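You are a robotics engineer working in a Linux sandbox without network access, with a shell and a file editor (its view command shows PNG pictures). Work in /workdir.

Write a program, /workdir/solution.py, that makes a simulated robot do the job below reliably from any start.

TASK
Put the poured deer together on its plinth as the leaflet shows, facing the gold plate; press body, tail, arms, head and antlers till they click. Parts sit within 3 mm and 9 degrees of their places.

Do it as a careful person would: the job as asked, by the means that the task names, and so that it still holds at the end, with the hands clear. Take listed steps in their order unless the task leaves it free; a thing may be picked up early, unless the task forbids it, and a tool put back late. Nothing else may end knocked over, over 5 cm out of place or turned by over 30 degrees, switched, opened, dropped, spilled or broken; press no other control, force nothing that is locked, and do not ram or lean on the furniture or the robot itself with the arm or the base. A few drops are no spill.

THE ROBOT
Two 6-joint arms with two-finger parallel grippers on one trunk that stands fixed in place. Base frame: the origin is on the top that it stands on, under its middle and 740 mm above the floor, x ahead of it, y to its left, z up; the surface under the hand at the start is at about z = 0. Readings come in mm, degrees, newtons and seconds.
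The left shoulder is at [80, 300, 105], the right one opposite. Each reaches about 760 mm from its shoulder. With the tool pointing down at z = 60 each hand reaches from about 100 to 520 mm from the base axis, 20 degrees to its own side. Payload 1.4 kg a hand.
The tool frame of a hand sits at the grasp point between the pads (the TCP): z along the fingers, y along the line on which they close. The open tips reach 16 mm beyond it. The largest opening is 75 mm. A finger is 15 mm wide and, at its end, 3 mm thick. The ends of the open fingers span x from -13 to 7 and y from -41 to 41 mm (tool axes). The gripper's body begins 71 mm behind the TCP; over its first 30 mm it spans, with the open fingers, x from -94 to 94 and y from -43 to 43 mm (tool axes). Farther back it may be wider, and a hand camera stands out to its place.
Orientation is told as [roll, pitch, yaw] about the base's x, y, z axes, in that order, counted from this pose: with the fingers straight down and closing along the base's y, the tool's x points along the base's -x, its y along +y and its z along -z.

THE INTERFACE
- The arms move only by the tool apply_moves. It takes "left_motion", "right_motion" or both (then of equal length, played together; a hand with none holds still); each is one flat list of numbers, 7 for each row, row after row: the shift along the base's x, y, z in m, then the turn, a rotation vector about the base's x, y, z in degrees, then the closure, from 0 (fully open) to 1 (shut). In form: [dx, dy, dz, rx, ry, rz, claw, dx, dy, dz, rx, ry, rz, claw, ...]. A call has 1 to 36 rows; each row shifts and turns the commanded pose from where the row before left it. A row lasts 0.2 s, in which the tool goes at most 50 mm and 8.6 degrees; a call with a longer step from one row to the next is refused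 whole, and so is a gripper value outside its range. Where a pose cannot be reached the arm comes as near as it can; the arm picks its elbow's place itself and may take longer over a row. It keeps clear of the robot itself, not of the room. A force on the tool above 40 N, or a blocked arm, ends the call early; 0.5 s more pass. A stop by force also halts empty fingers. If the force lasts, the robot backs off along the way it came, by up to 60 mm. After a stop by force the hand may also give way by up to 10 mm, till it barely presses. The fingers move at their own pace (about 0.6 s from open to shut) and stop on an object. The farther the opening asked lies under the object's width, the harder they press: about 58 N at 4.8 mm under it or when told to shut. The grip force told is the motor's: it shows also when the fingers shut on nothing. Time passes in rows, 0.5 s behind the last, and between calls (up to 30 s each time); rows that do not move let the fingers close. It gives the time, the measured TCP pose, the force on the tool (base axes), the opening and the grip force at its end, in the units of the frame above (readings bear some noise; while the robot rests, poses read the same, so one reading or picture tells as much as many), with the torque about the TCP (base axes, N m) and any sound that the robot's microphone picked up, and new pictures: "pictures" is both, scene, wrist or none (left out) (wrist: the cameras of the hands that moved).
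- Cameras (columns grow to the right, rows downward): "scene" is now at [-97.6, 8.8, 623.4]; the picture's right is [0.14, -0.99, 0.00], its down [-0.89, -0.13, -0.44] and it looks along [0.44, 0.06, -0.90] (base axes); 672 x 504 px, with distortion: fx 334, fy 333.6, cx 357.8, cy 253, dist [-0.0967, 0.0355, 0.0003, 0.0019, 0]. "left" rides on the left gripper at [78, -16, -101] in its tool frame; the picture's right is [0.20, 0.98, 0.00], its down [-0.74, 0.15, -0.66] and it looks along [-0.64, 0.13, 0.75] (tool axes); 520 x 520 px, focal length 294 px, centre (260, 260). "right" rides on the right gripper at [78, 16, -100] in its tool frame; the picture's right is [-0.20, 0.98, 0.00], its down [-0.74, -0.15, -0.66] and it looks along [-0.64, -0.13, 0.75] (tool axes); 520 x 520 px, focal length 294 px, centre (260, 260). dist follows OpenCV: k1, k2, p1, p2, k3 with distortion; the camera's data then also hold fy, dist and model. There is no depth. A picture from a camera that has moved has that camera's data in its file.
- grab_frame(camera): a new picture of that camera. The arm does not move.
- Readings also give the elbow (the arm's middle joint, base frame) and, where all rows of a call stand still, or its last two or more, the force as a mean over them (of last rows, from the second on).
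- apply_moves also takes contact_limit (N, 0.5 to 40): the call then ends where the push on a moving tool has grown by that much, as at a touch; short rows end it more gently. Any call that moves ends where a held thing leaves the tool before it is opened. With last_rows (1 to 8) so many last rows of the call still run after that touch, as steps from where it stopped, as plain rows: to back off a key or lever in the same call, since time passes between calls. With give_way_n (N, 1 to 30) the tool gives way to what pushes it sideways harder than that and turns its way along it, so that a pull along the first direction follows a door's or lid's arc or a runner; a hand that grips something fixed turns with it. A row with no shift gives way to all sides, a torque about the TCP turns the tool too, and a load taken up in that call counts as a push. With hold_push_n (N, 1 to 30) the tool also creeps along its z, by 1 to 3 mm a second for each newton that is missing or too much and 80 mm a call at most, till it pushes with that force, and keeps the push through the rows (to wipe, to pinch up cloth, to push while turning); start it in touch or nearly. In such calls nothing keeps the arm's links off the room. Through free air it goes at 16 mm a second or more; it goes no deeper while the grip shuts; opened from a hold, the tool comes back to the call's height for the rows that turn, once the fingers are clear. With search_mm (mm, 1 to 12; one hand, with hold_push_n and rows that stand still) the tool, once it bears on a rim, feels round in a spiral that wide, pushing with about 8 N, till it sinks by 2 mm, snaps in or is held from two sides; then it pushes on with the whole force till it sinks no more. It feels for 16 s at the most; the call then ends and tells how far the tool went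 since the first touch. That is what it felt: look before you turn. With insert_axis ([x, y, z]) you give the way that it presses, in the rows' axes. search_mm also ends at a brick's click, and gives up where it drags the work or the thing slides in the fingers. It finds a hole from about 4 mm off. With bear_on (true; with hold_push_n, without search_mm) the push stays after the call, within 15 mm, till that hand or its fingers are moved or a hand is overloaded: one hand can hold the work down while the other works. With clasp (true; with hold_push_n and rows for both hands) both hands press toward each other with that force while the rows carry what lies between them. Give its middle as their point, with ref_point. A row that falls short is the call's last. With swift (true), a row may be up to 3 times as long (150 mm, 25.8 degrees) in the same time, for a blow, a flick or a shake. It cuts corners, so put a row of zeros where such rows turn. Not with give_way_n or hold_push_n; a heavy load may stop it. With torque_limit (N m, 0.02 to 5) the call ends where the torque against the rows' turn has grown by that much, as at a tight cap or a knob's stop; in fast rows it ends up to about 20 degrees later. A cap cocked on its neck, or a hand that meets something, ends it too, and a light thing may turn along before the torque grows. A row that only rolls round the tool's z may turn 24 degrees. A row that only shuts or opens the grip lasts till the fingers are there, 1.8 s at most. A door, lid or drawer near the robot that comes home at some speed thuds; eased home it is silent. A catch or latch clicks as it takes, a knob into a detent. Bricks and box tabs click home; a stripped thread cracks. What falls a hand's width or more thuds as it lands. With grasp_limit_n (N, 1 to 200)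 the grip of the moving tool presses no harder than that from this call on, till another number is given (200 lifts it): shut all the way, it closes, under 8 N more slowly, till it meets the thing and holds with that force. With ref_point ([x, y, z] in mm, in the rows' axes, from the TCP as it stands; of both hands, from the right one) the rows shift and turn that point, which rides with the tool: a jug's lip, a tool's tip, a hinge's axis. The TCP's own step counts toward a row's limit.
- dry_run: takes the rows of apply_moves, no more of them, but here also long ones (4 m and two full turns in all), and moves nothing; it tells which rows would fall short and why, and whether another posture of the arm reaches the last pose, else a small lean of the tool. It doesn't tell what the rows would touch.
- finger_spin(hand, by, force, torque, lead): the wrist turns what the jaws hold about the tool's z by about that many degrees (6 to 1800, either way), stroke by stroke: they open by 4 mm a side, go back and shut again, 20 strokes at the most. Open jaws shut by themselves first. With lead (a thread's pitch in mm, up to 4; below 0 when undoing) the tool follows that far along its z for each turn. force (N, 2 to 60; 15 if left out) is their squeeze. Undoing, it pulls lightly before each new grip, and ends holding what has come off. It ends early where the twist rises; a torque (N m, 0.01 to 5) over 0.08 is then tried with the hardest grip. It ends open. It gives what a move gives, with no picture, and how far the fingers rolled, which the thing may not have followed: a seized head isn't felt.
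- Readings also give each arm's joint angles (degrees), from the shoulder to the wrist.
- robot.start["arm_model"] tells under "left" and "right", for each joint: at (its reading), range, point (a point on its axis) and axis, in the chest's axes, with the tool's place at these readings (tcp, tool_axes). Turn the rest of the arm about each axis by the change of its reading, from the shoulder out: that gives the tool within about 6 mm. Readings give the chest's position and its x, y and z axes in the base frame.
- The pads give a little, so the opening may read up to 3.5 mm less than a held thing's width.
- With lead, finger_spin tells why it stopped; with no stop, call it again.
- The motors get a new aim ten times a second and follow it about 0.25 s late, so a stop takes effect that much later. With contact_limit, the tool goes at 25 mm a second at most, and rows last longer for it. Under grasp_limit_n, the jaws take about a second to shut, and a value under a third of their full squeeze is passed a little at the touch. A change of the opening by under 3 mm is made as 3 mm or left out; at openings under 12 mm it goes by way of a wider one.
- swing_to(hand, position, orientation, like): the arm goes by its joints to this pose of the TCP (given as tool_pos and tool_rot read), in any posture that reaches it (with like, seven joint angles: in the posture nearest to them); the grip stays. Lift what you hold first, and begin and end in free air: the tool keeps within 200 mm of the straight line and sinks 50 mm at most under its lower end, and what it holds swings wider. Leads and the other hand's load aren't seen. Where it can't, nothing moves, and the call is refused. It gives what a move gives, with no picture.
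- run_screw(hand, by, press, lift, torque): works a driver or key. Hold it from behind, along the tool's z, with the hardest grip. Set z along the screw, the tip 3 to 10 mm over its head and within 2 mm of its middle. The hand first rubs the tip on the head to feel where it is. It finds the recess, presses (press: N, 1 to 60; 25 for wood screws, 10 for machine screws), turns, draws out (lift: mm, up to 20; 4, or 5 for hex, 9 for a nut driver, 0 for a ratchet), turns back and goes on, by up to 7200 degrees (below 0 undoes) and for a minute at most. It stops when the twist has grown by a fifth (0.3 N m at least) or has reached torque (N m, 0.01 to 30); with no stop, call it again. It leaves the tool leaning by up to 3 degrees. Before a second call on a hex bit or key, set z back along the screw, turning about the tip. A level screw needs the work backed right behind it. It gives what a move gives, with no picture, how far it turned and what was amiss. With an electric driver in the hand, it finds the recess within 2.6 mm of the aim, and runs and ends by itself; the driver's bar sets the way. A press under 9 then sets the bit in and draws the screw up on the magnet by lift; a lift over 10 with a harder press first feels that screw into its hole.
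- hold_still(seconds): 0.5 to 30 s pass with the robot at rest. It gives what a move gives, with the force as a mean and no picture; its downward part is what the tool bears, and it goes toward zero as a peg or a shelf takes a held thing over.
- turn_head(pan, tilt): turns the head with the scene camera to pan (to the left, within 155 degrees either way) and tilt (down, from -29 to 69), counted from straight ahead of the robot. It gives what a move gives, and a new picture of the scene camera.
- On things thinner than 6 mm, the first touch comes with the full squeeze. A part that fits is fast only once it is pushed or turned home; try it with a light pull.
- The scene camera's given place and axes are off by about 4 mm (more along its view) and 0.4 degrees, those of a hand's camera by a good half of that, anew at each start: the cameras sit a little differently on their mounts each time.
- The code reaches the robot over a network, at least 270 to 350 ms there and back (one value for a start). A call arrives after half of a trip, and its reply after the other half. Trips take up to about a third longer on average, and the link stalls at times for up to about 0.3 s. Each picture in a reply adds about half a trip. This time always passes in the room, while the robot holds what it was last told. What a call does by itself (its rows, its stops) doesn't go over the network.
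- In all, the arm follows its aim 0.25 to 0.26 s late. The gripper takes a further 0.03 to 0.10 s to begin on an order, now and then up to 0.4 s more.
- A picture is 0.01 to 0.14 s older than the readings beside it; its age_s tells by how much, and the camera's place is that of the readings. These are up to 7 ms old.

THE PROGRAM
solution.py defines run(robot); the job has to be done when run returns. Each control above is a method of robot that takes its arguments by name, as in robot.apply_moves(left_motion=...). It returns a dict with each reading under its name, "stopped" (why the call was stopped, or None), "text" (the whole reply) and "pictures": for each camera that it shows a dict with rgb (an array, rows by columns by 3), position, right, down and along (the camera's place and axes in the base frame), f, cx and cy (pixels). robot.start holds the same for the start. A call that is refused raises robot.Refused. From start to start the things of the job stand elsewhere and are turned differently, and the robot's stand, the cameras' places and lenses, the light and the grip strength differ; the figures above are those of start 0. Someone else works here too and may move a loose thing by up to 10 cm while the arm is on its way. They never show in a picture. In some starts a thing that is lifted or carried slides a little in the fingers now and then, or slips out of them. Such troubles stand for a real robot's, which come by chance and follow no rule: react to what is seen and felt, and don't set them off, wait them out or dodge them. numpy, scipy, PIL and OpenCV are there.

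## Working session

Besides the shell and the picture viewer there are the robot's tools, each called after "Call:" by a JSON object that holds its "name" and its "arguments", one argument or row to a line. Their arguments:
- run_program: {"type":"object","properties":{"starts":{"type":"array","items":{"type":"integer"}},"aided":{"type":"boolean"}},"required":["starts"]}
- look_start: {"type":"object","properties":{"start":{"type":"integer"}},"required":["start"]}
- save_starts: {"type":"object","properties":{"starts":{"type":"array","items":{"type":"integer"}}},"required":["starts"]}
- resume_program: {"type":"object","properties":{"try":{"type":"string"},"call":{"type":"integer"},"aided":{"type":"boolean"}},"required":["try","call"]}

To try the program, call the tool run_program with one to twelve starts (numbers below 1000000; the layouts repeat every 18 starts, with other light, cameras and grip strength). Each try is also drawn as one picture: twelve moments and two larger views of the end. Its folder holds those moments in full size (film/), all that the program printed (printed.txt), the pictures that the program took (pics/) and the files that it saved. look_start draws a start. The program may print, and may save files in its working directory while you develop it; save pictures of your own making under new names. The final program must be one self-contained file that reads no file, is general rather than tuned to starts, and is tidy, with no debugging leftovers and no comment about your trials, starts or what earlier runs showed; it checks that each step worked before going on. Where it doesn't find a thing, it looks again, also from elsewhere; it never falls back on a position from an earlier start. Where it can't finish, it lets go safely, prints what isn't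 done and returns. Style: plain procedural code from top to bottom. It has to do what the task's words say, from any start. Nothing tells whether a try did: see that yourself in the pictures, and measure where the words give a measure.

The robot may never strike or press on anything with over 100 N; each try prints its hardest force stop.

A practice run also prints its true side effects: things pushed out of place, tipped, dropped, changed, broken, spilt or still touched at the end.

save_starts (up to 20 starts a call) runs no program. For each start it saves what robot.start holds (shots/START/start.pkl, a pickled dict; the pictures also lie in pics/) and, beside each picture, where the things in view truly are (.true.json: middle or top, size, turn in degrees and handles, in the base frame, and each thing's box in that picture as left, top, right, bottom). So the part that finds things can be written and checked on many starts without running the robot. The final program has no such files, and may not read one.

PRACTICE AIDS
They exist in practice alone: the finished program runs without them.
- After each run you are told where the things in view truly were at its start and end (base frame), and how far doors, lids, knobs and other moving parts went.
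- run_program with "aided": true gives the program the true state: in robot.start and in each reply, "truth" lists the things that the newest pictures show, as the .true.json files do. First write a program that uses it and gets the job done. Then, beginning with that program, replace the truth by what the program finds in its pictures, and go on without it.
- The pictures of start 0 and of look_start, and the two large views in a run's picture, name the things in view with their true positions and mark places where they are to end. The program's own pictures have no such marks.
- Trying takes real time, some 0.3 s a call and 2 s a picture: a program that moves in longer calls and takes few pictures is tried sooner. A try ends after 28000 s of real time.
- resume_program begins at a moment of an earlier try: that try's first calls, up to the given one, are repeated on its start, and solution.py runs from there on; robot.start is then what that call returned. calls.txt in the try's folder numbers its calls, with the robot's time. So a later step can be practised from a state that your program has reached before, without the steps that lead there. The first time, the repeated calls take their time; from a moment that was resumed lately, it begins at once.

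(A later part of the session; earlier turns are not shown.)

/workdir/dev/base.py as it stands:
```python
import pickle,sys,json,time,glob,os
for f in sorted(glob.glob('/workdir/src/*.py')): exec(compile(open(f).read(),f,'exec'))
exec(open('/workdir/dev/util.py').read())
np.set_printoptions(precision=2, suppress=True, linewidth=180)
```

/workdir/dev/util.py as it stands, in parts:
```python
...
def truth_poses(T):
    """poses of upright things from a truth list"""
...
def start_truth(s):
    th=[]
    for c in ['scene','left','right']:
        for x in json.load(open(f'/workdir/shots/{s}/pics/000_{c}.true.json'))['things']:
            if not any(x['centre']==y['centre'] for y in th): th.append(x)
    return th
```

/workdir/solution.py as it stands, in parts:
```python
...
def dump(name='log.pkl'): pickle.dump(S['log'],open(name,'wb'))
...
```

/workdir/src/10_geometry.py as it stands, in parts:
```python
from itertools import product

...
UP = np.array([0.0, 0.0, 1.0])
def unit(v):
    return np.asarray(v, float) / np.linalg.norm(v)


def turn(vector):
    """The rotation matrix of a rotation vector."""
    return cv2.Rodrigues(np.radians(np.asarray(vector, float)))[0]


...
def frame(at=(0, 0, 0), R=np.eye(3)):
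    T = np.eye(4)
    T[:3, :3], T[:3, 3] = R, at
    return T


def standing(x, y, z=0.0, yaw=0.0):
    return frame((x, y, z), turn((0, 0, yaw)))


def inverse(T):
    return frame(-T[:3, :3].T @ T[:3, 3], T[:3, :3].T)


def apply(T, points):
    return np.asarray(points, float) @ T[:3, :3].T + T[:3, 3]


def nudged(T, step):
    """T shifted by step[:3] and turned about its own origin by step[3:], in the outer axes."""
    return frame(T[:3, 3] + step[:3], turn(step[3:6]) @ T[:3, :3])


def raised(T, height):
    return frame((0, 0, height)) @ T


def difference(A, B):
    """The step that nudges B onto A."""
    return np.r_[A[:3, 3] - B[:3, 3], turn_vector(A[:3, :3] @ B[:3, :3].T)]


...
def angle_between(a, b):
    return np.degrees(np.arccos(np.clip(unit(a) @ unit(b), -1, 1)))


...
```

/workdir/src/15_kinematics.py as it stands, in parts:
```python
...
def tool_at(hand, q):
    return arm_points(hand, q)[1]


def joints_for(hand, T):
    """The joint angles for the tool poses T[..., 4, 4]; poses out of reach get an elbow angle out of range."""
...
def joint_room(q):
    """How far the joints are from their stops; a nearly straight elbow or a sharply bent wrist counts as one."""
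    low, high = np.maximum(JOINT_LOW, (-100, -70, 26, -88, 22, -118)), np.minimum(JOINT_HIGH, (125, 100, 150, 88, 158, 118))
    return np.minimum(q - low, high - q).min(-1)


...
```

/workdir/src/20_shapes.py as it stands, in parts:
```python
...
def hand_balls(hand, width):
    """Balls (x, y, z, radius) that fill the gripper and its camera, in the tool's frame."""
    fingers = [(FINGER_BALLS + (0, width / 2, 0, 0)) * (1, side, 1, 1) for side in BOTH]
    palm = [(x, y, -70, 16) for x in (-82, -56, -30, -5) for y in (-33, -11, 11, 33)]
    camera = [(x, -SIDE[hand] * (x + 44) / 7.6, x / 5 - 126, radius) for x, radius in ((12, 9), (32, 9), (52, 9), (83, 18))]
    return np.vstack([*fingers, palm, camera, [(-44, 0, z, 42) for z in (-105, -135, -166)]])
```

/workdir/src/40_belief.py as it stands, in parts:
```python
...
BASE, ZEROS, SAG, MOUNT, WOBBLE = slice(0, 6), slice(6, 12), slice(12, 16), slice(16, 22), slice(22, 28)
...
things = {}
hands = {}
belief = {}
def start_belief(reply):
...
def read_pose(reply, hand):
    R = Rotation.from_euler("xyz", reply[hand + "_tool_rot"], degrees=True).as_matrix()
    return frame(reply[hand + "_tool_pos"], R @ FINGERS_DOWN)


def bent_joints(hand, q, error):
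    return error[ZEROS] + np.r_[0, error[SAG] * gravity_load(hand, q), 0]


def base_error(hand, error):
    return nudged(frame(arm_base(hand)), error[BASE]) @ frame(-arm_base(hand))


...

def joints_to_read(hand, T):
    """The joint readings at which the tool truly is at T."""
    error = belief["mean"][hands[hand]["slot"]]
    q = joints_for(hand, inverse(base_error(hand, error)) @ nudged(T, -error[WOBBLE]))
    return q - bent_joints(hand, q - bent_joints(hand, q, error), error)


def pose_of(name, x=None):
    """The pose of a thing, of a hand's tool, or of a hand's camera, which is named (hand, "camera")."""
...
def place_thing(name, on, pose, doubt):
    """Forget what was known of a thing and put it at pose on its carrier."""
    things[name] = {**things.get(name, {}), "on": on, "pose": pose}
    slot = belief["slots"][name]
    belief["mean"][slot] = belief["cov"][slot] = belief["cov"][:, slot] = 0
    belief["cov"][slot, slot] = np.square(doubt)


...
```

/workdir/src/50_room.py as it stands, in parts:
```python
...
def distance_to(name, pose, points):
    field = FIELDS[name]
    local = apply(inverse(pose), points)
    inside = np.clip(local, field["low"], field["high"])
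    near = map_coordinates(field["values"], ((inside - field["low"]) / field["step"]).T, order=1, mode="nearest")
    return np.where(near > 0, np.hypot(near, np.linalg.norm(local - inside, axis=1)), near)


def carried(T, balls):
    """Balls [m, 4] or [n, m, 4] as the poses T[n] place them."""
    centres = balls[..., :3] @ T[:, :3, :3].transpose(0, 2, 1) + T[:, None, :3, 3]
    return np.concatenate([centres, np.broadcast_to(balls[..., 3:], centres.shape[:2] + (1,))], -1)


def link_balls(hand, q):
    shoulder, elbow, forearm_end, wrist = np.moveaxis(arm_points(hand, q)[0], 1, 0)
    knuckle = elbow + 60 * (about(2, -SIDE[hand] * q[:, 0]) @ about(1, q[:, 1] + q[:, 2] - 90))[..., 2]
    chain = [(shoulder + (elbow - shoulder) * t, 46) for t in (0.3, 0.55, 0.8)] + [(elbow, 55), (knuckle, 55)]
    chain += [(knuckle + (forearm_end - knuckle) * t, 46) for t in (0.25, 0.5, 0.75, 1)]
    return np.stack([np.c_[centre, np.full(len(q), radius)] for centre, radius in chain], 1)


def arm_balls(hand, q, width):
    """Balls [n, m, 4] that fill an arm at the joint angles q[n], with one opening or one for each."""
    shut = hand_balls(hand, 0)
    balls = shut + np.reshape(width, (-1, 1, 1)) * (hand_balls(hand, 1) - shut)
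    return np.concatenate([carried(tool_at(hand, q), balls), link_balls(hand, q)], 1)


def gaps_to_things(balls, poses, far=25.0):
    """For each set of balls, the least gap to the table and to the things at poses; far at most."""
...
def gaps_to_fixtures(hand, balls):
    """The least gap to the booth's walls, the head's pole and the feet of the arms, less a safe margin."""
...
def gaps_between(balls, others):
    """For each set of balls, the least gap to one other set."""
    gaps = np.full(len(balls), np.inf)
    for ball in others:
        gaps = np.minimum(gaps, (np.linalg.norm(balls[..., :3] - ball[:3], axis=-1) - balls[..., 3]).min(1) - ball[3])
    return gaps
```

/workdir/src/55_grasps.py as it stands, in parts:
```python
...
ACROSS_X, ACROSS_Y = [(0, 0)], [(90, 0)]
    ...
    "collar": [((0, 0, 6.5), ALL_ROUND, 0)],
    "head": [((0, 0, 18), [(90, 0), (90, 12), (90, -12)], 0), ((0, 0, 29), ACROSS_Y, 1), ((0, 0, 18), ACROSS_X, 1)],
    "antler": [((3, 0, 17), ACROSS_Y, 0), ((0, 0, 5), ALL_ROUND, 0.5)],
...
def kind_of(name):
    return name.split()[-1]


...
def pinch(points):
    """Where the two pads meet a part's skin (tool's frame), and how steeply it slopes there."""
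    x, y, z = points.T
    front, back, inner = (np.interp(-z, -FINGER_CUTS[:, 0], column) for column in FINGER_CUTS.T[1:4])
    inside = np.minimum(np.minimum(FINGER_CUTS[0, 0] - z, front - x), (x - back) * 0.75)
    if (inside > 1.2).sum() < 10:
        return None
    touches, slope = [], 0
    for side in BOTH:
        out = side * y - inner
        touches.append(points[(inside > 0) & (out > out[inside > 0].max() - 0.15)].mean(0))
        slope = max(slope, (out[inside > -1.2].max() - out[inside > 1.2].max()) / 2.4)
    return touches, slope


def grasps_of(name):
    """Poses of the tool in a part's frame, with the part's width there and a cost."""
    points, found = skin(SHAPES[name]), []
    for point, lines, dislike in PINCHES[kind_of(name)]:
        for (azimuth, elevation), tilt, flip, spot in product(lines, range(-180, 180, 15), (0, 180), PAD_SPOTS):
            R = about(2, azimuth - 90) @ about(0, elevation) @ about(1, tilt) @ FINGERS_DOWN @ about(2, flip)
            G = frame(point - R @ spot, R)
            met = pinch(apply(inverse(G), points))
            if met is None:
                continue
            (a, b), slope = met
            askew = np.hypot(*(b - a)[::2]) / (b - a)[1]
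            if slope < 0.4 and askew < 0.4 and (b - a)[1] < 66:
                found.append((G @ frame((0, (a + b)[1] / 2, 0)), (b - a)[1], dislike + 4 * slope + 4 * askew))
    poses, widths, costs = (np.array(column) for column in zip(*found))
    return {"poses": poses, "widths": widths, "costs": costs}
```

```bash
cd /workdir && python - <<'E'
s=open('src/55_grasps.py').read()
s=s.replace('''            met = pinch(apply(inverse(G), points))
            if met is None:
                continue
            (a, b), slope = met
            askew = np.hypot(*(b - a)[::2]) / (b - a)[1]
            if slope < 0.4 and askew < 0.4 and (b - a)[1] < 66:
''','''            met = pinch(apply(inverse(G), points))
            if met is None:
                continue
            (a, b), slope = met
            askew = np.hypot(*(b - a)[::2]) / (b - a)[1]
            if slope < 0.4 and askew < 0.4 and (b - a)[1] < 66 and np.hypot(*((a + b) / 2 - spot)[::2]) < 12:
''').replace('''    if (inside > 1.2).sum() < 10:''','''    if (inside > 1.2).sum() < 10 or z.min() < -48:''')
s=s.replace('def grasps_of(name):','@cache\ndef grasps_of(name):').replace('''    return {"poses": poses, "widths": widths, "costs": costs}''','''    return poses, widths, costs''').replace('''    poses, widths, costs = (np.array(column) for column in zip(*found))
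    return poses, widths, costs''','''    return tuple(np.array(column) for column in zip(*found))''')
s=s.replace('((0, 0, 29), ACROSS_Y, 1), ','')
open('src/55_grasps.py','w').write(s)
s=open('src/10_geometry.py').read()
s=s.replace('from itertools import product','from functools import cache\nfrom itertools import product')
s=s.replace('''    return frame(T[:3, 3] + step[:3], turn(step[3:6]) @ T[:3, :3])''','''    T = T.copy()
    T[..., :3, 3] += step[:3]
    T[..., :3, :3] = turn(step[3:6]) @ T[..., :3, :3]
    return T''')
s=s.replace('''def difference(A, B):''','''def backed(T, length):
    return T @ frame((0, 0, -length))


def difference(A, B):''')
open('src/10_geometry.py','w').write(s)
s=open('src/40_belief.py').read()
s=s.replace('''def joints_to_read(hand, T):
    """The joint readings at which the tool truly is at T."""
    error = belief["mean"][hands[hand]["slot"]]
    q = joints_for(hand, inverse(base_error(hand, error)) @ nudged(T, -error[WOBBLE]))
    return q - bent_joints(hand, q - bent_joints(hand, q, error), error)
''','''def arm_error(hand):
    return belief["mean"][hands[hand]["slot"]]


def joints_at(hand, T):
    """The true joint angles at which the tool truly is at T[..., 4, 4]."""
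    return joints_for(hand, inverse(base_error(hand, arm_error(hand))) @ nudged(T, -arm_error(hand)[WOBBLE]))


def reading_at(hand, q):
    """The pose that is read when the joints truly are at q."""
    return tool_at(hand, q - bent_joints(hand, q - bent_joints(hand, q, arm_error(hand)), arm_error(hand)))
''')
open('src/40_belief.py','w').write(s)
s=open('src/50_room.py').read()
s=s.replace('''    return np.concatenate([carried(tool_at(hand, q), balls), link_balls(hand, q)], 1)''','''    balls = np.concatenate([carried(tool_at(hand, q), balls), link_balls(hand, q)], 1)
    return carried(base_error(hand, arm_error(hand))[None], balls.reshape(-1, 4)).reshape(balls.shape)''')
open('src/50_room.py','w').write(s)
E
cat > src/60_plans.py <<'E'
# ---------------------------------------------------------------- choosing how to bring a part

# How far above its place each kind of part is free of what takes it.
FREE_HEIGHT = {"leg": 56, "body": 20, "tail": 15, "arm": 15, "collar": 30, "head": 19, "antler": 15}
PEGGED = ("tail", "arm", "antler")
POST_HEIGHT, BACK_OFF, FINGER_GAP = 44, 28, 3.5
REGRASP_COST = {None: 5.0, "rack": 7.0}

# How each kind of part can rest on the table: which of its directions points up, and how high its origin then is.
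RESTS = {
    "leg": [((0, 0, 1), 0), ((1, 0, 0.05), 15.5), ((0, 0, -1), 36)],
    "body": [((0, 0, 1), 0), ((0, 1, 0), 26), ((0, -1, 0.35), 32), ((1, 0, 0), 36), ((-1, 0, 0), 36)],
    "tail": [((0, 1, 0.1), 3.5), ((0, -1, -0.6), 13), ((1, 0, -0.3), 9), ((-1, 0, -0.3), 9)],
    "arm": [((-0.13, 1, -0.08), 11), ((-0.13, -1, -0.08), 11)],
    "collar": [((0, 0, 1), 0), ((0, 0, -1), 12)],
    "head": [((0, 0, 1), 0), ((0, -1, 0), 22.3), ((0, 0, -1), 46), ((0, 1, -0.5), 34), ((0, 1, 0.7), 12)],
    "antler": [((0, 1, 0.1), 7), ((0, -1, 0.1), 7)],
}


def rest_pose(name, up):
    """The part lying on the table over the origin, with its direction up pointing upward."""
    R = Rotation.align_vectors([UP], [unit(up)])[0].as_matrix()
    corners = SHAPES[name]["corners"] @ R.T
    middle = (corners.min(0) + corners.max(0)) / 2
    return frame((-middle[0], -middle[1], -corners[:, 2].min()), R)


def poses_without(*names):
    return {name: pose_of(name) for name in things if name not in names}


def room_at(hand, q):
    return joint_room(q - arm_error(hand)[ZEROS])


def stance_costs(hand, name, poses, lift, wanted):
    """What it costs to take or leave a part at each of the poses with each wanted grasp; inf where that can't be done."""
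    grasps, widths, _ = grasps_of(name)
    costs = np.full((len(poses), len(grasps)), np.inf)
    T = np.array(poses)[:, None] @ grasps[None]
    k, g = np.nonzero((T[..., 2, 2] < 0.1) & wanted)
    T = T[k, g]
    q = np.stack([joints_at(hand, S) for S in (T, raised(T, lift), backed(T, BACK_OFF / 2), backed(T, BACK_OFF))], 1)
    room, gap, around = room_at(hand, q).min(1), np.full(len(T), 25.0), poses_without(name)
    for station in range(4):
        left = np.flatnonzero((room > 3) & (gap > 0.8))
        for some in np.array_split(left, len(left) // 2000 + 1):
            balls = arm_balls(hand, q[some, station], widths[g[some]] + 2 * FINGER_GAP * (station != 1))
            balls[..., 3] += 0.25 * np.minimum(balls[..., 3], 20)
            gap[some] = np.minimum.reduce([gap[some], gaps_to_things(balls, around, 8), gaps_to_fixtures(hand, balls)])
    good = (room > 3) & (gap > 0.8)
    tilt = np.degrees(np.arccos(np.clip(-T[:, 2, 2], -1, 1)))
    costs[k[good], g[good]] = (np.maximum(12 - room, 0) ** 2 / 40 + np.maximum(4 - gap, 0) ** 2 / 5 + (tilt / 45) ** 2)[good]
    return costs


def final_poses(name):
    """The poses in which a part may be let go at its place, and what speaks against each."""
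    pose = pose_of("plinth") @ PLACES[name]
    if kind_of(name) == "leg":
        return [pose @ standing(0, 0, 0, yaw) for yaw in range(0, 360, 15)], np.zeros(24)
    return [pose, raised(pose, 4)], np.array([0, 3.0])


def free_spots(name):
    """Clear spots on the table: one between the arms and one before each."""
    grid = np.array(list(product(range(150, 440, 15), range(-390, 400, 15), [20])), float)
    gaps = np.min([distance_to(thing, pose, grid) for thing, pose in poses_without(name).items()], axis=0)
    gaps = np.minimum(gaps, np.hypot(grid[:, 0] - 60, np.abs(grid[:, 1]) - 300) - 70)
    needed = np.abs(SHAPES[name]["corners"][:, :2]).max() + 15
    spots = [np.argmax(np.minimum(gaps, needed + 50) - 0.25 * np.linalg.norm(grid[:, :2] - wish, axis=1))
             for wish in ((240, 0), (300, 200), (300, -200))]
    return [grid[i, :2] for i in dict.fromkeys(spots) if gaps[i] > needed]


def waiting_poses(name):
    """Where a part can be put down for a new grasp: its carrier there, and the poses."""
    choices = []
    if kind_of(name) in PEGGED and "rack" in things:
        taken = [things[part]["pose"][0, 3] for part in things if things[part]["on"] == "rack" and part != name]
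        yaws = (0, 180) if kind_of(name) == "tail" else (90, -90)
        choices += [("rack", pose_of("rack") @ standing(x, 0, POST_HEIGHT, yaw)) for x in POSTS for yaw in yaws
                    if all(abs(x - used) > 20 for used in taken)]
    ups = {"tail": [], "arm": RESTS["arm"], "antler": RESTS["antler"]}.get(kind_of(name), RESTS[kind_of(name)][:1])
    return choices + [(None, standing(*spot, 0, yaw) @ rest_pose(name, up))
                      for spot in free_spots(name) for up, _ in ups for yaw in range(0, 360, 30)]


def plan_carry(name, shunned):
    """The cheapest way to bring a part to its place; gives the first carry of it, or None."""
    grasps, widths, dislike = grasps_of(name)
    lift = FREE_HEIGHT[kind_of(name)]
    finals, early = final_poses(name)
    ends = [("plinth", pose) for pose in finals]
    take = {hand: stance_costs(hand, name, [pose_of(name)], 15, True)[0] + dislike + shunned.get(hand, 0) for hand in HANDS}
    leave = {hand: stance_costs(hand, name, finals, lift, True) + early[:, None] for hand in HANDS}
    best = min((take[hand] + leave[hand]).min() for hand in HANDS)
    if best > REGRASP_COST[None] + 1:
        stops = waiting_poses(name)
        toll = np.array([REGRASP_COST[carrier] for carrier, _ in stops])
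        ends += stops
        direct = dict(leave)
        for only_useful in (True, False):
            useful = {hand: np.isfinite(take[hand]) | np.isfinite(direct[hand].min(0)) | (not only_useful) for hand in HANDS}
            stance = {hand: stance_costs(hand, name, [pose for _, pose in stops], 15, useful[hand]) for hand in HANDS}
            for _ in range(1 if only_useful else 3):
                onward = np.min([(stance[hand] + dislike + leave[hand].min(0)).min(1) for hand in HANDS], axis=0) + toll
                leave = {hand: np.vstack([direct[hand], stance[hand] + onward[:, None]]) for hand in HANDS}
            best = min((take[hand] + leave[hand]).min() for hand in HANDS)
            if np.isfinite(best):
                break
    if not np.isfinite(best):
        return None
    hand = min(HANDS, key=lambda hand: (take[hand] + leave[hand]).min())
    end, grasp = np.unravel_index(np.argmin(take[hand] + leave[hand]), leave[hand].shape)
    carrier, pose = ends[end]
    return {"hand": hand, "number": grasp, "grasp": grasps[grasp], "width": widths[grasp], "cost": best,
            "carrier": carrier, "pose": inverse(pose_of(carrier)) @ pose}
E
cat >> dev/util.py <<'E'
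ARM_REST={'orange arm':(np.array([[0.2,0.15,0.97,416.41],[0.96,0.16,-0.22,59.48],[-0.18,0.98,-0.11,11.46],[0,0,0,1]]),standing(408,73,0,78)),
 'green arm':(np.array([[0.05,0.05,-1,247.67],[0.99,-0.1,0.05,-172.5],[-0.1,-0.99,-0.05,10.42],[0,0,0,1]]),standing(260,-161,0,-92))}
def truth_all(T):
    P=truth_poses(T); out={k:(None,v) for k,v in P.items() if not k.startswith('leg')}
    for a,b in (('leg1','first leg'),('leg2','second leg')):
        if a in P: out[b]=(None,P[a])
    for t in T:
        if 'leaflet' in t['name']: out['leaflet']=(None,standing(*t['centre'][:2],0,t['yaw']))
        if t['name']=='deer arm':
            n='orange arm' if t['tilt']==97 else 'green arm'; A,B=ARM_REST[n]; A=frame(A[:3,3],Rotation.from_matrix(A[:3,:3]).as_matrix())
            out[n]=(None,standing(*t['centre'][:2],0,t['yaw'])@inverse(B)@A)
    out['tail']=('rack',standing(0,0,44)); out['gold antler']=('rack',standing(-42,0,44,-90)); out['blue antler']=('rack',standing(84,0,44,-90))
    return out
E
cat > dev/stats.py <<'E'
exec(open('/workdir/dev/base.py').read())
for s in map(int,sys.argv[1:]):
    st=pickle.load(open(f'shots/{s}/start.pkl','rb')); start_belief(st)
    for n,(on,T) in truth_all(start_truth(s)).items(): place_thing(n,on,T,np.ones(6))
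    line=[]; t0=time.time()
    for name in PLACES:
        if name not in things: place_thing(name,'plinth',PLACES[name],np.ones(6)); continue
        txt=''
        for k in range(4):
            p=plan_carry(name,{})
            if p is None: txt+=' FAIL'; break
            ti=lambda P:int(angle_between((P@p['grasp'])[:3,2],-UP))
            txt+=f" {p['hand'][0].upper()}{ti(pose_of(name))}>{(p['carrier'] or 'table')[0]}{ti(pose_of(p['carrier'])@p['pose'])}"+('^' if p['carrier']=='plinth' and p['pose'][2,3]>PLACES[name][2,3]+1 else '')+(f"({p['cost']:.0f})" if k==0 else '')
            place_thing(name,p['carrier'],p['pose'],np.ones(6))
            if p['carrier']=='plinth': break
        place_thing(name,'plinth',PLACES[name],np.ones(6)); line.append(''.join(w[:2] for w in name.split())+txt)
    print(s,' | '.join(line),int(time.time()-t0),flush=True)
E
export OMP_NUM_THREADS=1 OPENBLAS_NUM_THREADS=1; (python dev/stats.py 0 1 2 3 4 5 6 7 8 > /tmp/a.txt 2>&1 &  python dev/stats.py 9 10 11 12 13 14 15 16 17 > /tmp/b.txt 2>&1; wait); cat /tmp/a.txt /tmp/b.txt
```

```text
0 file L14>p14(0) | sele L0>p0(0) | bo L0>p0(0) | ta R0>p0(0) | orar FAIL | grar FAIL | co R14>p14(4) | he L0>t0(5) L11>p11 | goan R29>p29(2) | blan L45>p45(2) 9
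1 file L0>p0(0) | sele L0>p0(0) | bo L14>p14(2) | ta R0>r0(9) L44>p44 | orar FAIL | grar FAIL | co L14>p14(4) | he L19>p19(2) | goan FAIL | blan R14>r14(9) L29>p29 6
2 file L0>p0(0) | sele L0>p0(0) | bo L0>p0(3) | ta R0>r0(9) R29>p29 | orar FAIL | grar FAIL | co R0>t0(10) L0>p0 | he L19>p19(2) | goan FAIL | blan FAIL 8
3 file R14>p14(0) | sele R0>p0(0) | bo L14>p14(1) | ta R14>p14^(5) | orar FAIL | grar FAIL | co L0>p0(2) | he L14>p14(1) | goan FAIL | blan FAIL 9
4 file L0>p0(0) | sele L0>p0(0) | bo L0>p0(1) | ta R0>p0(1) | orar FAIL | grar FAIL | co L0>p0(3) | he R19>p19(2) | goan R29>p29(1) | blan R0>r0(21) L0>r0 R29>p29 7
5 file L14>p14(0) | sele L0>p0(0) | bo L14>p14(0) | ta R0>r0(7) L0>p0 | orar FAIL | grar FAIL | co L14>t14(11) L0>p0 | he L14>p14(0) | goan R29>p29(1) | blan R0>r0(16) L29>p30^ 6
6 file L0>p0(0) | sele L0>p0(0) | bo L14>p14(1) | ta R14>p14^(5) | orar FAIL | grar FAIL | co R0>p0(4) | he L14>p14(1) | goan R29>p29(1) | blan R14>r14(9) L29>p29 7
7 file L0>p0(0) | sele L0>p0(0) | bo L0>p0(1) | ta R0>r0(7) L0>p0 | orar FAIL | grar FAIL | co R0>t0(9) L0>p0 | he L0>p0(2) | goan L0>r0(15) L29>p29 | blan R0>r0(10) L29>p29 6
8 file L0>p0(0) | bo L14>p14(0) | ta L0>p0(1) | orar FAIL | grar FAIL | co L14>p14(4) | he L14>p14(0) | goan L29>p29(1) | blan R14>r14(16) L29>p29 3
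9 file R14>p14(0) | sele L29>p29(1) | bo R14>p14(1) | ta R0>p0(1) | orar FAIL | grar FAIL | co R0>t0(11) R14>p14 | he R19>p19(1) | goan R29>p29(1) | blan R45>t39(20) L5>p90^ 9
10 file L0>p0(0) | sele L0>p0(0) | bo L0>p0(1) | ta R0>r0(9) R29>p30 | orar FAIL | grar FAIL | co L0>p0(3) | he L14>p14(0) | goan FAIL | blan FAIL 11
11 file L0>p0(0) | sele L0>p0(0) | bo L0>p0(1) | ta L14>p14^(5) | orar FAIL | grar FAIL | co R0>t0(9) L0>p0 | he L19>p19(1) | goan FAIL | blan R45>t39(35) L39>r45 R45>p45^ 11
12 file R0>p0(0) | sele L0>p0(0) | bo L14>p14(0) | ta R0>p0(0) | orar FAIL | grar FAIL | co R14>t14(11) L0>p0 | he L14>p14(3) | goan R29>p29(1) | blan R0>r0(9) L45>p45 6
13 file L0>p0(0) | sele L0>p0(0) | bo L14>p14(0) | ta R0>r0(12) R60>p60 | orar FAIL | grar FAIL | co L0>p0(4) | he L11>p11(0) | goan L29>p30(2) | blan R45>t39(26) L39>r45 L30>p30 8
14 file L0>p0(0) | sele L0>p0(0) | bo L14>p14(0) | ta R0>r0(9) R29>p29 | orar FAIL | grar FAIL | co L14>p14(4) | he L0>t0(5) L14>p14 | goan R45>p44(3) | blan FAIL 8
15 file R14>p14(0) | sele L14>p14(0) | bo L29>p29(1) | ta R0>r0(9) R29>p30 | orar FAIL | co R29>p29(6) | he R14>p14(1) | goan FAIL | blan R29>p29(2) 6
16 file L14>p14(1) | sele L0>p0(0) | bo L14>p14(1) | ta R0>r0(12) L14>p14^ | orar FAIL | grar FAIL | co L14>p14(4) | he L14>p14(1) | goan R45>p45(3) | blan R0>r0(9) L29>p29 5
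17 file L14>p14(0) | sele L0>p0(0) | bo L14>p14(0) | ta R0>r0(12) L14>p14^ | orar FAIL | grar FAIL | co L14>p14(4) | he L14>t14(6) L19>p19 | goan FAIL | blan L45>p44(3) 9
```

```bash
cd /workdir && cat > /tmp/l.py <<'E'
exec(open('/workdir/dev/base.py').read())
s=0
st=pickle.load(open(f'shots/{s}/start.pkl','rb')); start_belief(st)
for n,(on,T) in truth_all(start_truth(s)).items(): place_thing(n,on,T,np.ones(6))
for n in ('first leg','second leg','body','tail'): place_thing(n,'plinth',PLACES[n],np.ones(6))
name='orange arm'
G,W,C=grasps_of(name)
def show(c,tag):
    i=np.flatnonzero(np.isfinite(c)); print(tag,len(i))
    for k in i[:6]: print('    ',G[k][:3,3],G[k][:3,1],G[k][:3,2],c[k].round(1))
for h in HANDS:
    show(stance_costs(h,name,[pose_of(name)],15,True)[0],h+' take')
    show(stance_costs(h,name,final_poses(name)[0],15,True)[0],h+' leave')
    w=[p for c,p in waiting_poses(name) if c=='rack']; print(np.isfinite(stance_costs(h,name,w,15,True)).sum(1))
P=pose_of('rack')@standing(-84,0,44,-90)
for k in range(len(G)):
    if abs(G[k][0,1])>.9 and G[k][2,2]<0: print(G[k][:3,3],G[k][:3,2],G[k][:3,0],[gaps_to_things(carried((P@G[k])[None],hand_balls('left',W[k]+d)),{'rack':pose_of('rack')}).round(1) for d in (0,4,7)])
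E
python /tmp/l.py
```

```text
left take 0
left leave 6
     [13.73 -0.02 -2.61] [0. 1. 0.] [ 0.5   0.   -0.87] 0.7
     [15.87  0.   -8.3 ] [0. 1. 0.] [ 0.5   0.   -0.87] 1.0
     [16.53 -0.   -1.17] [0. 1. 0.] [ 0.26  0.   -0.97] 0.1
     [17.12  0.   -7.22] [0. 1. 0.] [ 0.26  0.   -0.97] 0.1
     [19.6 -0.  -0.5] [0. 1. 0.] [ 0.  0. -1.] 0.2
     [18.6  0.  -6.5] [0. 1. 0.] [ 0.  0. -1.] 0.0
[ 9  9  9 16  8 19]
right take 3
     [ 22.85  10.89 -20.95] [-0.97  0.   -0.26] [-0.13 -0.87  0.48] 2.0
     [ 22.09  11.85 -18.06] [-0.97 -0.   -0.26] [-0.07 -0.97  0.25] 1.3
     [ 21.29  12.   -15.02] [-0.97 -0.   -0.26] [ 0. -1. -0.] 1.1
right leave 7
     [13.17  0.   13.39] [ 0. -1. -0.] [-0.5   0.   -0.87] 2.3
     [15.49  0.   11.28] [ 0. -1. -0.] [-0.71  0.   -0.71] 2.2
     [24.67 -0.02 -1.17] [ 0. -1. -0.] [-0.26  0.   -0.97] 0.1
     [27.47 -0.   -2.61] [ 0. -1. -0.] [-0.5   0.   -0.87] 0.4
     [25.33  0.01 -8.3 ] [ 0. -1. -0.] [-0.5   0.   -0.87] 0.4
     [29.79 -0.   -4.72] [ 0. -1. -0.] [-0.71  0.   -0.71] 1.0
[ 7  4 13 16 11 14]
[ 21.29  12.   -15.02] [ 0. -1. -0.] [-0.26 -0.    0.97] [array([-74.7]), array([-74.7]), array([-74.7])]
[ 21.03   6.   -14.06] [ 0. -1. -0.] [-0.26 -0.    0.97] [array([-73.8]), array([-73.8]), array([-73.8])]
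[ 20.5   11.33 -12.05] [ 0.07 -0.97 -0.25] [-0.25 -0.26  0.93] [array([-51.5]), array([-51.5]), array([-51.5])]
[ 20.65   5.28 -12.62] [ 0.07 -0.97 -0.25] [-0.25 -0.26  0.93] [array([-52.1]), array([-52.1]), array([-52.1])]
[19.79  9.89 -9.35] [ 0.13 -0.87 -0.48] [-0.22 -0.5   0.84] [array([-34.9]), array([-34.9]), array([-34.9])]
[ 20.34   4.2  -11.41] [ 0.13 -0.87 -0.48] [-0.22 -0.5   0.84] [array([-34.3]), array([-34.3]), array([-34.3])]
[19.79 -9.89 -9.35] [ 0.13  0.87 -0.48] [-0.22  0.5   0.84] [array([-24.6]), array([-24.6]), array([-24.6])]
[ 20.32  -4.2  -11.42] [ 0.13  0.87 -0.48] [-0.22  0.5   0.84] [array([-26.7]), array([-26.7]), array([-26.7])]
[ 20.5  -11.33 -12.05] [ 0.07  0.97 -0.25] [-0.25  0.26  0.93] [array([-51.5]), array([-51.5]), array([-51.5])]
[ 20.65  -5.28 -12.62] [ 0.07  0.97 -0.25] [-0.25  0.26  0.93] [array([-52.1]), array([-52.1]), array([-52.1])]
[ 21.29 -12.   -15.02] [-0.  1. -0.] [-0.26  0.    0.97] [array([-74.7]), array([-74.7]), array([-74.7])]
[ 21.03  -6.   -14.06] [-0.  1. -0.] [-0.26  0.    0.97] [array([-73.8]), array([-73.8]), array([-73.8])]
```

```bash
cd /workdir && cat > dev/e5.py <<'E'
def run(robot):
    np.set_printoptions(precision=1,suppress=True,linewidth=200)
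    start_belief(robot.start); rng=np.random.default_rng(1)
    G,W,C=grasps_of('orange arm')
    A=np.flatnonzero(np.abs(G[:,0,1])>.9); B=np.flatnonzero((np.abs(G[:,1,1])>.9)&(G[:,2,3]>0)&(G[:,2,2]<-.4))
    q0={h:joints_for(h,read_pose(robot.start,h)) for h in HANDS}
    n=0
    while n<60:
        a,b=rng.choice(A),rng.choice(B)
        ba=carried(G[a][None],hand_balls('left',W[a])); bb=carried(G[b][None],hand_balls('right',W[b]+7))[0]
        if gaps_between(ba,bb)[0]<1: continue
        P=np.tile(np.eye(4),(400,1,1)); P[:,:3,:3]=Rotation.random(400,random_state=rng).as_matrix(); P[:,:3,3]=rng.uniform((200,-60,100),(420,60,260),(400,3))
        qa,qb,qc=joints_for('left',P@G[a]),joints_for('right',P@G[b]),joints_for('right',backed(P@G[b],80))
        room=np.minimum.reduce([joint_room(qa),joint_room(qb),joint_room(qc)]); k=room.argmax()
        if room[k]<8: continue
        n+=1
        path={'left':[tool_at('left',q0['left']+(qa[k]-q0['left'])*min(t/12,1)) for t in range(37)],
              'right':[tool_at('right',q0['right']+(qc[k]-q0['right'])*t/16) for t in range(17)]+[backed(P[k]@G[b],80-4*t) for t in range(1,21)]}
        clo={'left':1-W[a]/75,'right':1-(W[b]+7)/75}
        rows={h+'_motion':[float(x) for X,Y in zip(path[h],path[h][1:]) for d in [difference(Y,X)] for x in (*d[:3]/1000,*d[3:],clo[h])] for h in HANDS}
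        r=robot.dry_run(**rows)
        print(n,'angle',int(angle_between(G[a][:3,2],G[b][:3,2])),'gap',gaps_between(ba,bb).round(1),r['text'].replace('\n',' | ')[:260])
        LOG.append((path,W[a],W[b]+7,r))
    import pickle; pickle.dump(LOG,open('log.pkl','wb'))
LOG=[]
E
cat src/*.py dev/e5.py > solution.py
```

```text
(no output)
```

Call:
{"name": "run_program", "arguments": {
  "starts": [2],
  "aided": true
}}

```text
start 2: the program ran to its end; ended at 21 s after 60 calls; force stops 0; side effects: none; picture: runs/007_start2/film.png
truly, at the start (base frame, mm): figure plinth middle [202.0, 221.0, 32.0], turned -161.0 degrees; deer leg middle [286.0, -54.0, 18.0], turned -26.0 degrees; deer leg middle [273.0, 14.0, 18.0], turned -159.0 degrees; bell collar middle [409.0, -58.0, 6.0], turned -35.0 degrees; deer body middle [523.0, 247.0, 37.0], turned 31.0 degrees; deer head middle [199.0, 87.0, 23.0], turned -84.0 degrees; deer tail middle [389.0, -264.0, 51.0], turned -99.0 degrees; deer arm middle [216.0, -110.0, 10.0], turned -93.0 degrees; antler middle [384.0, -221.0, 61.0], turned 171.0 degrees; deer arm middle [221.0, -222.0, 10.0], turned 144.0 degrees; antler middle [365.0, -346.0, 61.0], turned -9.0 degrees; figure parts rack middle [385.0, -264.0, 22.0], turned -99.0 degrees; deer leaflet middle [624.0, -83.0, 133.0], turned -99.0 degrees
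truly, at the end (base frame, mm): figure plinth middle [202.0, 221.0, 32.0], turned -161.0 degrees; deer leg middle [286.0, -54.0, 18.0], turned -26.0 degrees; deer leg middle [273.0, 14.0, 18.0], turned -159.0 degrees; bell collar middle [409.0, -58.0, 6.0], turned -35.0 degrees; deer body middle [523.0, 247.0, 37.0], turned 31.0 degrees; deer head middle [199.0, 87.0, 23.0], turned -84.0 degrees; deer tail middle [389.0, -264.0, 51.0], turned -99.0 degrees; deer arm middle [216.0, -110.0, 10.0], turned -93.0 degrees; antler middle [384.0, -221.0, 61.0], turned 171.0 degrees; deer arm middle [221.0, -222.0, 10.0], turned 144.0 degrees; antler middle [365.0, -346.0, 61.0], turned -9.0 degrees; figure parts rack middle [385.0, -264.0, 22.0], turned -99.0 degrees; deer leaflet middle [624.0, -83.0, 133.0], turned -99.0 degrees
gap [4.7] every row is in reach
6 angle 110 gap [5.] every row is in reach
7 angle 120 gap [8.9] every row is in reach
8 angle 105 gap [4.5] every row is in reach
9 angle 75 gap [8.4] every row is in reach
10 angle 100 gap [11.1] every row is in reach
11 angle 110 gap [13.3] every row is in reach
12 angle 104 gap [15.1] every row is in reach
13 angle 90 gap [11.8] every row is in reach
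14 angle 104 gap [4.] every row is in reach
15 angle 79 gap [2.7] every row is in reach
16 angle 115 gap [14.4] every row is in reach
17 angle 79 gap [5.5] every row is in reach
18 angle 90 gap [7.4] every row is in reach
19 angle 127 gap [14.5] every row is in reach
20 angle 102 gap [11.2] every row is in reach
21 angle 104 gap [8.8] every row is in reach
22 angle 118 gap [2.5] every row is in reach
23 angle 100 gap [10.1] every row is in reach
24 angle 79 gap [7.4] every row is in reach
25 angle 82 gap [6.3] every row is in reach
26 angle 120 gap [14.3] every row is in reach
27 angle 102 gap [14.9] every row is in reach
28 angle 90 gap [5.7] every row is in reach
29 angle 104 gap [11.9] every row is in reach
30 angle 104 gap [1.] every row is in reach
31 angle 105 gap [9.6] every row is in reach
32 angle 110 gap [13.7] every row is in reach
33 angle 115 gap [1.9] every row is in reach
34 angle 100 gap [11.1] every row is in reach
35 angle 118 gap [1.4] every row is in reach
36 angle 77 gap [6.9] every row is in reach
37 angle 118 gap [3.4] every row is in reach
38 angle 115 gap [2.2] every row is in reach
39 angle 118 gap [8.9] every row is in reach
40 angle 115 gap [5.3] every row is in reach
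41 angle 64 gap [2.7] every row is in reach
42 angle 90 gap [7.] every row is in reach
43 angle 115 gap [11.2] every row is in reach
44 angle 105 gap [9.6] every row is in reach
45 angle 120 gap [12.3] every row is in reach
46 angle 61 gap [2.2] every row is in reach
47 angle 64 gap [2.2] every row is in reach
48 angle 90 gap [7.] every row is in reach
49 angle 119 gap [3.4] every row is in reach
50 angle 75 gap [8.5] every row is in reach
51 angle 90 gap [12.5] every row is in reach
52 angle 110 gap [2.4] every row is in reach
53 angle 118 gap [3.4] every row is in reach
54 angle 110 gap [8.] every row is in reach
55 angle 102 gap [14.8] every row is in reach
56 angle 100 gap [2.7] every row is in reach
57 angle 100 gap [11.8] every row is in reach
58 angle 90 gap [11.6] every row is in reach
59 angle 115 gap [5.1] every row is in reach
60 angle 134 gap [15.4] every row is in reach
```

```bash
cd /workdir && python - <<'E'
s=open('dev/e5.py').read()
s=s.replace("backed(P[k]@G[b],80))","backed(P[k]@G[b],30))").replace("80-4*t","30-4*t").replace("n<60","n<40")
s=s.replace("print(n,'angle'","(n<4) and print(n,'angle'")
open('dev/e5b.py','w').write(s)
E
cat src/*.py dev/e5b.py > solution.py
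```

```text
(no output)
```

Call:
{"name": "run_program", "arguments": {
  "starts": [2],
  "aided": true
}}

```text
start 2: the program ran to its end; ended at 14 s after 40 calls; force stops 0; side effects: none; picture: runs/008_start2/film.png
truly, at the start (base frame, mm): figure plinth middle [202.0, 221.0, 32.0], turned -161.0 degrees; deer leg middle [286.0, -54.0, 18.0], turned -26.0 degrees; deer leg middle [273.0, 14.0, 18.0], turned -159.0 degrees; bell collar middle [409.0, -58.0, 6.0], turned -35.0 degrees; deer body middle [523.0, 247.0, 37.0], turned 31.0 degrees; deer head middle [199.0, 87.0, 23.0], turned -84.0 degrees; deer tail middle [389.0, -264.0, 51.0], turned -99.0 degrees; deer arm middle [216.0, -110.0, 10.0], turned -93.0 degrees; antler middle [384.0, -221.0, 61.0], turned 171.0 degrees; deer arm middle [221.0, -222.0, 10.0], turned 144.0 degrees; antler middle [365.0, -346.0, 61.0], turned -9.0 degrees; figure parts rack middle [385.0, -264.0, 22.0], turned -99.0 degrees; deer leaflet middle [624.0, -83.0, 133.0], turned -99.0 degrees
truly, at the end (base frame, mm): figure plinth middle [202.0, 221.0, 32.0], turned -161.0 degrees; deer leg middle [286.0, -54.0, 18.0], turned -26.0 degrees; deer leg middle [273.0, 14.0, 18.0], turned -159.0 degrees; bell collar middle [409.0, -58.0, 6.0], turned -35.0 degrees; deer body middle [523.0, 247.0, 37.0], turned 31.0 degrees; deer head middle [199.0, 87.0, 23.0], turned -84.0 degrees; deer tail middle [389.0, -264.0, 51.0], turned -99.0 degrees; deer arm middle [216.0, -110.0, 10.0], turned -93.0 degrees; antler middle [384.0, -221.0, 61.0], turned 171.0 degrees; deer arm middle [221.0, -222.0, 10.0], turned 144.0 degrees; antler middle [365.0, -346.0, 61.0], turned -9.0 degrees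; figure parts rack middle [385.0, -264.0, 22.0], turned -99.0 degrees; deer leaflet middle [624.0, -83.0, 133.0], turned -99.0 degrees
1 angle 75 gap [8.5] every row is in reach
2 angle 61 gap [3.1] right hand would fall short: row 34, 35, 36 (row 34: the arm would meet the other arm; short by 7.0 mm and 0.0 degrees; another posture of the arm reaches the last pose)
3 angle 119 gap [9.4] every row is in reach
```

```bash
cd /workdir && cat > /tmp/l.py <<'E'
exec(open('/workdir/dev/base.py').read())
import re
for path,wa,wb,r in pickle.load(open('runs/008_start2/log.pkl','rb')):
    m=re.search(r'row (\d+): ([^;]*)',r['text']); k=int(m.group(1)) if m else 36
    a=carried(path['left'][k][None],hand_balls('left',wa))[0]; b=carried(path['right'][k][None],hand_balls('right',wb))[0]
    D=np.linalg.norm(a[:,None,:3]-b[None,:,:3],axis=2)-a[:,None,3]-b[None,:,3]
    n=2*len(FINGER_BALLS); f,p,c,mo=slice(0,n),slice(n,n+16),slice(n+16,n+20),slice(n+20,None)
    g=lambda u,v:int(min(D[u,v].min(),D[v,u].min()))
    print(k,m.group(2)[14:] if m else '-','ff',g(f,f),'fp',g(f,p),'fc',g(f,c),'pp',g(p,p),'pc',g(p,c),'cc',g(c,c),'mm',g(mo,mo),'mp',g(mo,p),'mc',g(mo,c))
E
python /tmp/l.py | sort -n
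```

```text
34 meet the other arm ff -5 fp 17 fc 66 pp 15 pc 45 cc 47 mm 68 mp 40 mc 15
36 - ff -1 fp 5 fc 47 pp 34 pc 43 cc 104 mm 77 mp 44 mc 74
36 - ff -10 fp 0 fc 66 pp 4 pc 59 cc 174 mm 56 mp 24 mc 94
36 - ff -10 fp 0 fc 75 pp 15 pc 59 cc 52 mm 66 mp 32 mc 70
36 - ff -10 fp 13 fc 75 pp 19 pc 61 cc 74 mm 74 mp 40 mc 81
36 - ff -11 fp -3 fc 66 pp -6 pc 71 cc 184 mm 51 mp 16 mc 97
36 - ff -14 fp -8 fc 60 pp -3 pc 53 cc 167 mm 47 mp 15 mc 86
36 - ff -3 fp 32 fc 84 pp 53 pc 72 cc 116 mm 108 mp 74 mc 90
36 - ff -3 fp 32 fc 86 pp 75 pc 87 cc 154 mm 121 mp 87 mc 111
36 - ff -4 fp 14 fc 52 pp 19 pc 32 cc 94 mm 81 mp 50 mc 30
36 - ff -4 fp 27 fc 85 pp 54 pc 72 cc 128 mm 110 mp 81 mc 88
36 - ff -4 fp 30 fc 79 pp 55 pc 66 cc 116 mm 104 mp 75 mc 79
36 - ff -5 fp 17 fc 79 pp 45 pc 85 cc 157 mm 86 mp 56 mc 107
36 - ff -5 fp 17 fc 89 pp 36 pc 109 cc 197 mm 78 mp 53 mc 128
36 - ff -5 fp 23 fc 86 pp 45 pc 94 cc 192 mm 87 mp 60 mc 119
36 - ff -5 fp 24 fc 89 pp 49 pc 95 cc 188 mm 84 mp 59 mc 122
36 - ff -5 fp 25 fc 64 pp 34 pc 52 cc 95 mm 94 mp 60 mc 55
36 - ff -5 fp 27 fc 83 pp 33 pc 71 cc 108 mm 90 mp 55 mc 97
36 - ff -5 fp 6 fc 72 pp 19 pc 73 cc 184 mm 69 mp 41 mc 107
36 - ff -5 fp 8 fc 76 pp 13 pc 78 cc 150 mm 74 mp 44 mc 101
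36 - ff -5 fp 9 fc 56 pp 17 pc 36 cc 94 mm 77 mp 46 mc 31
36 - ff -5 fp 9 fc 77 pp 28 pc 85 cc 153 mm 86 mp 57 mc 104
36 - ff -6 fp 15 fc 69 pp 16 pc 51 cc 50 mm 75 mp 39 mc 62
36 - ff -6 fp 18 fc 81 pp 32 pc 66 cc 109 mm 87 mp 55 mc 80
36 - ff -6 fp 18 fc 81 pp 45 pc 91 cc 171 mm 84 mp 56 mc 114
36 - ff -6 fp 21 fc 71 pp 28 pc 51 cc 69 mm 79 mp 50 mc 37
36 - ff -6 fp 21 fc 86 pp 37 pc 72 cc 115 mm 92 mp 60 mc 86
36 - ff -6 fp 23 fc 74 pp 28 pc 54 cc 76 mm 85 mp 54 mc 45
36 - ff -6 fp 25 fc 74 pp 35 pc 56 cc 97 mm 86 mp 57 mc 65
36 - ff -6 fp 25 fc 80 pp 30 pc 68 cc 106 mm 85 mp 52 mc 91
36 - ff -7 fp 11 fc 79 pp 33 pc 93 cc 187 mm 74 mp 50 mc 114
36 - ff -7 fp 13 fc 78 pp 36 pc 85 cc 183 mm 77 mp 50 mc 111
36 - ff -7 fp 9 fc 77 pp 24 pc 81 cc 133 mm 82 mp 52 mc 96
36 - ff -8 fp 12 fc 81 pp 20 pc 66 cc 107 mm 76 mp 44 mc 83
36 - ff -8 fp 12 fc 85 pp 40 pc 96 cc 191 mm 76 mp 53 mc 118
36 - ff 1 fp 8 fc 50 pp 40 pc 48 cc 108 mm 82 mp 50 mc 78
36 - ff 1 fp 9 fc 57 pp 21 pc 38 cc 102 mm 80 mp 48 mc 37
36 - ff 11 fp 23 fc 55 pp 70 pc 52 cc 118 mm 115 mp 80 mc 79
36 - ff 4 fp 14 fc 47 pp 47 pc 42 cc 105 mm 93 mp 57 mc 71
36 - ff 9 fp 11 fc 33 pp 50 pc 28 cc 83 mm 93 mp 59 mc 62
```

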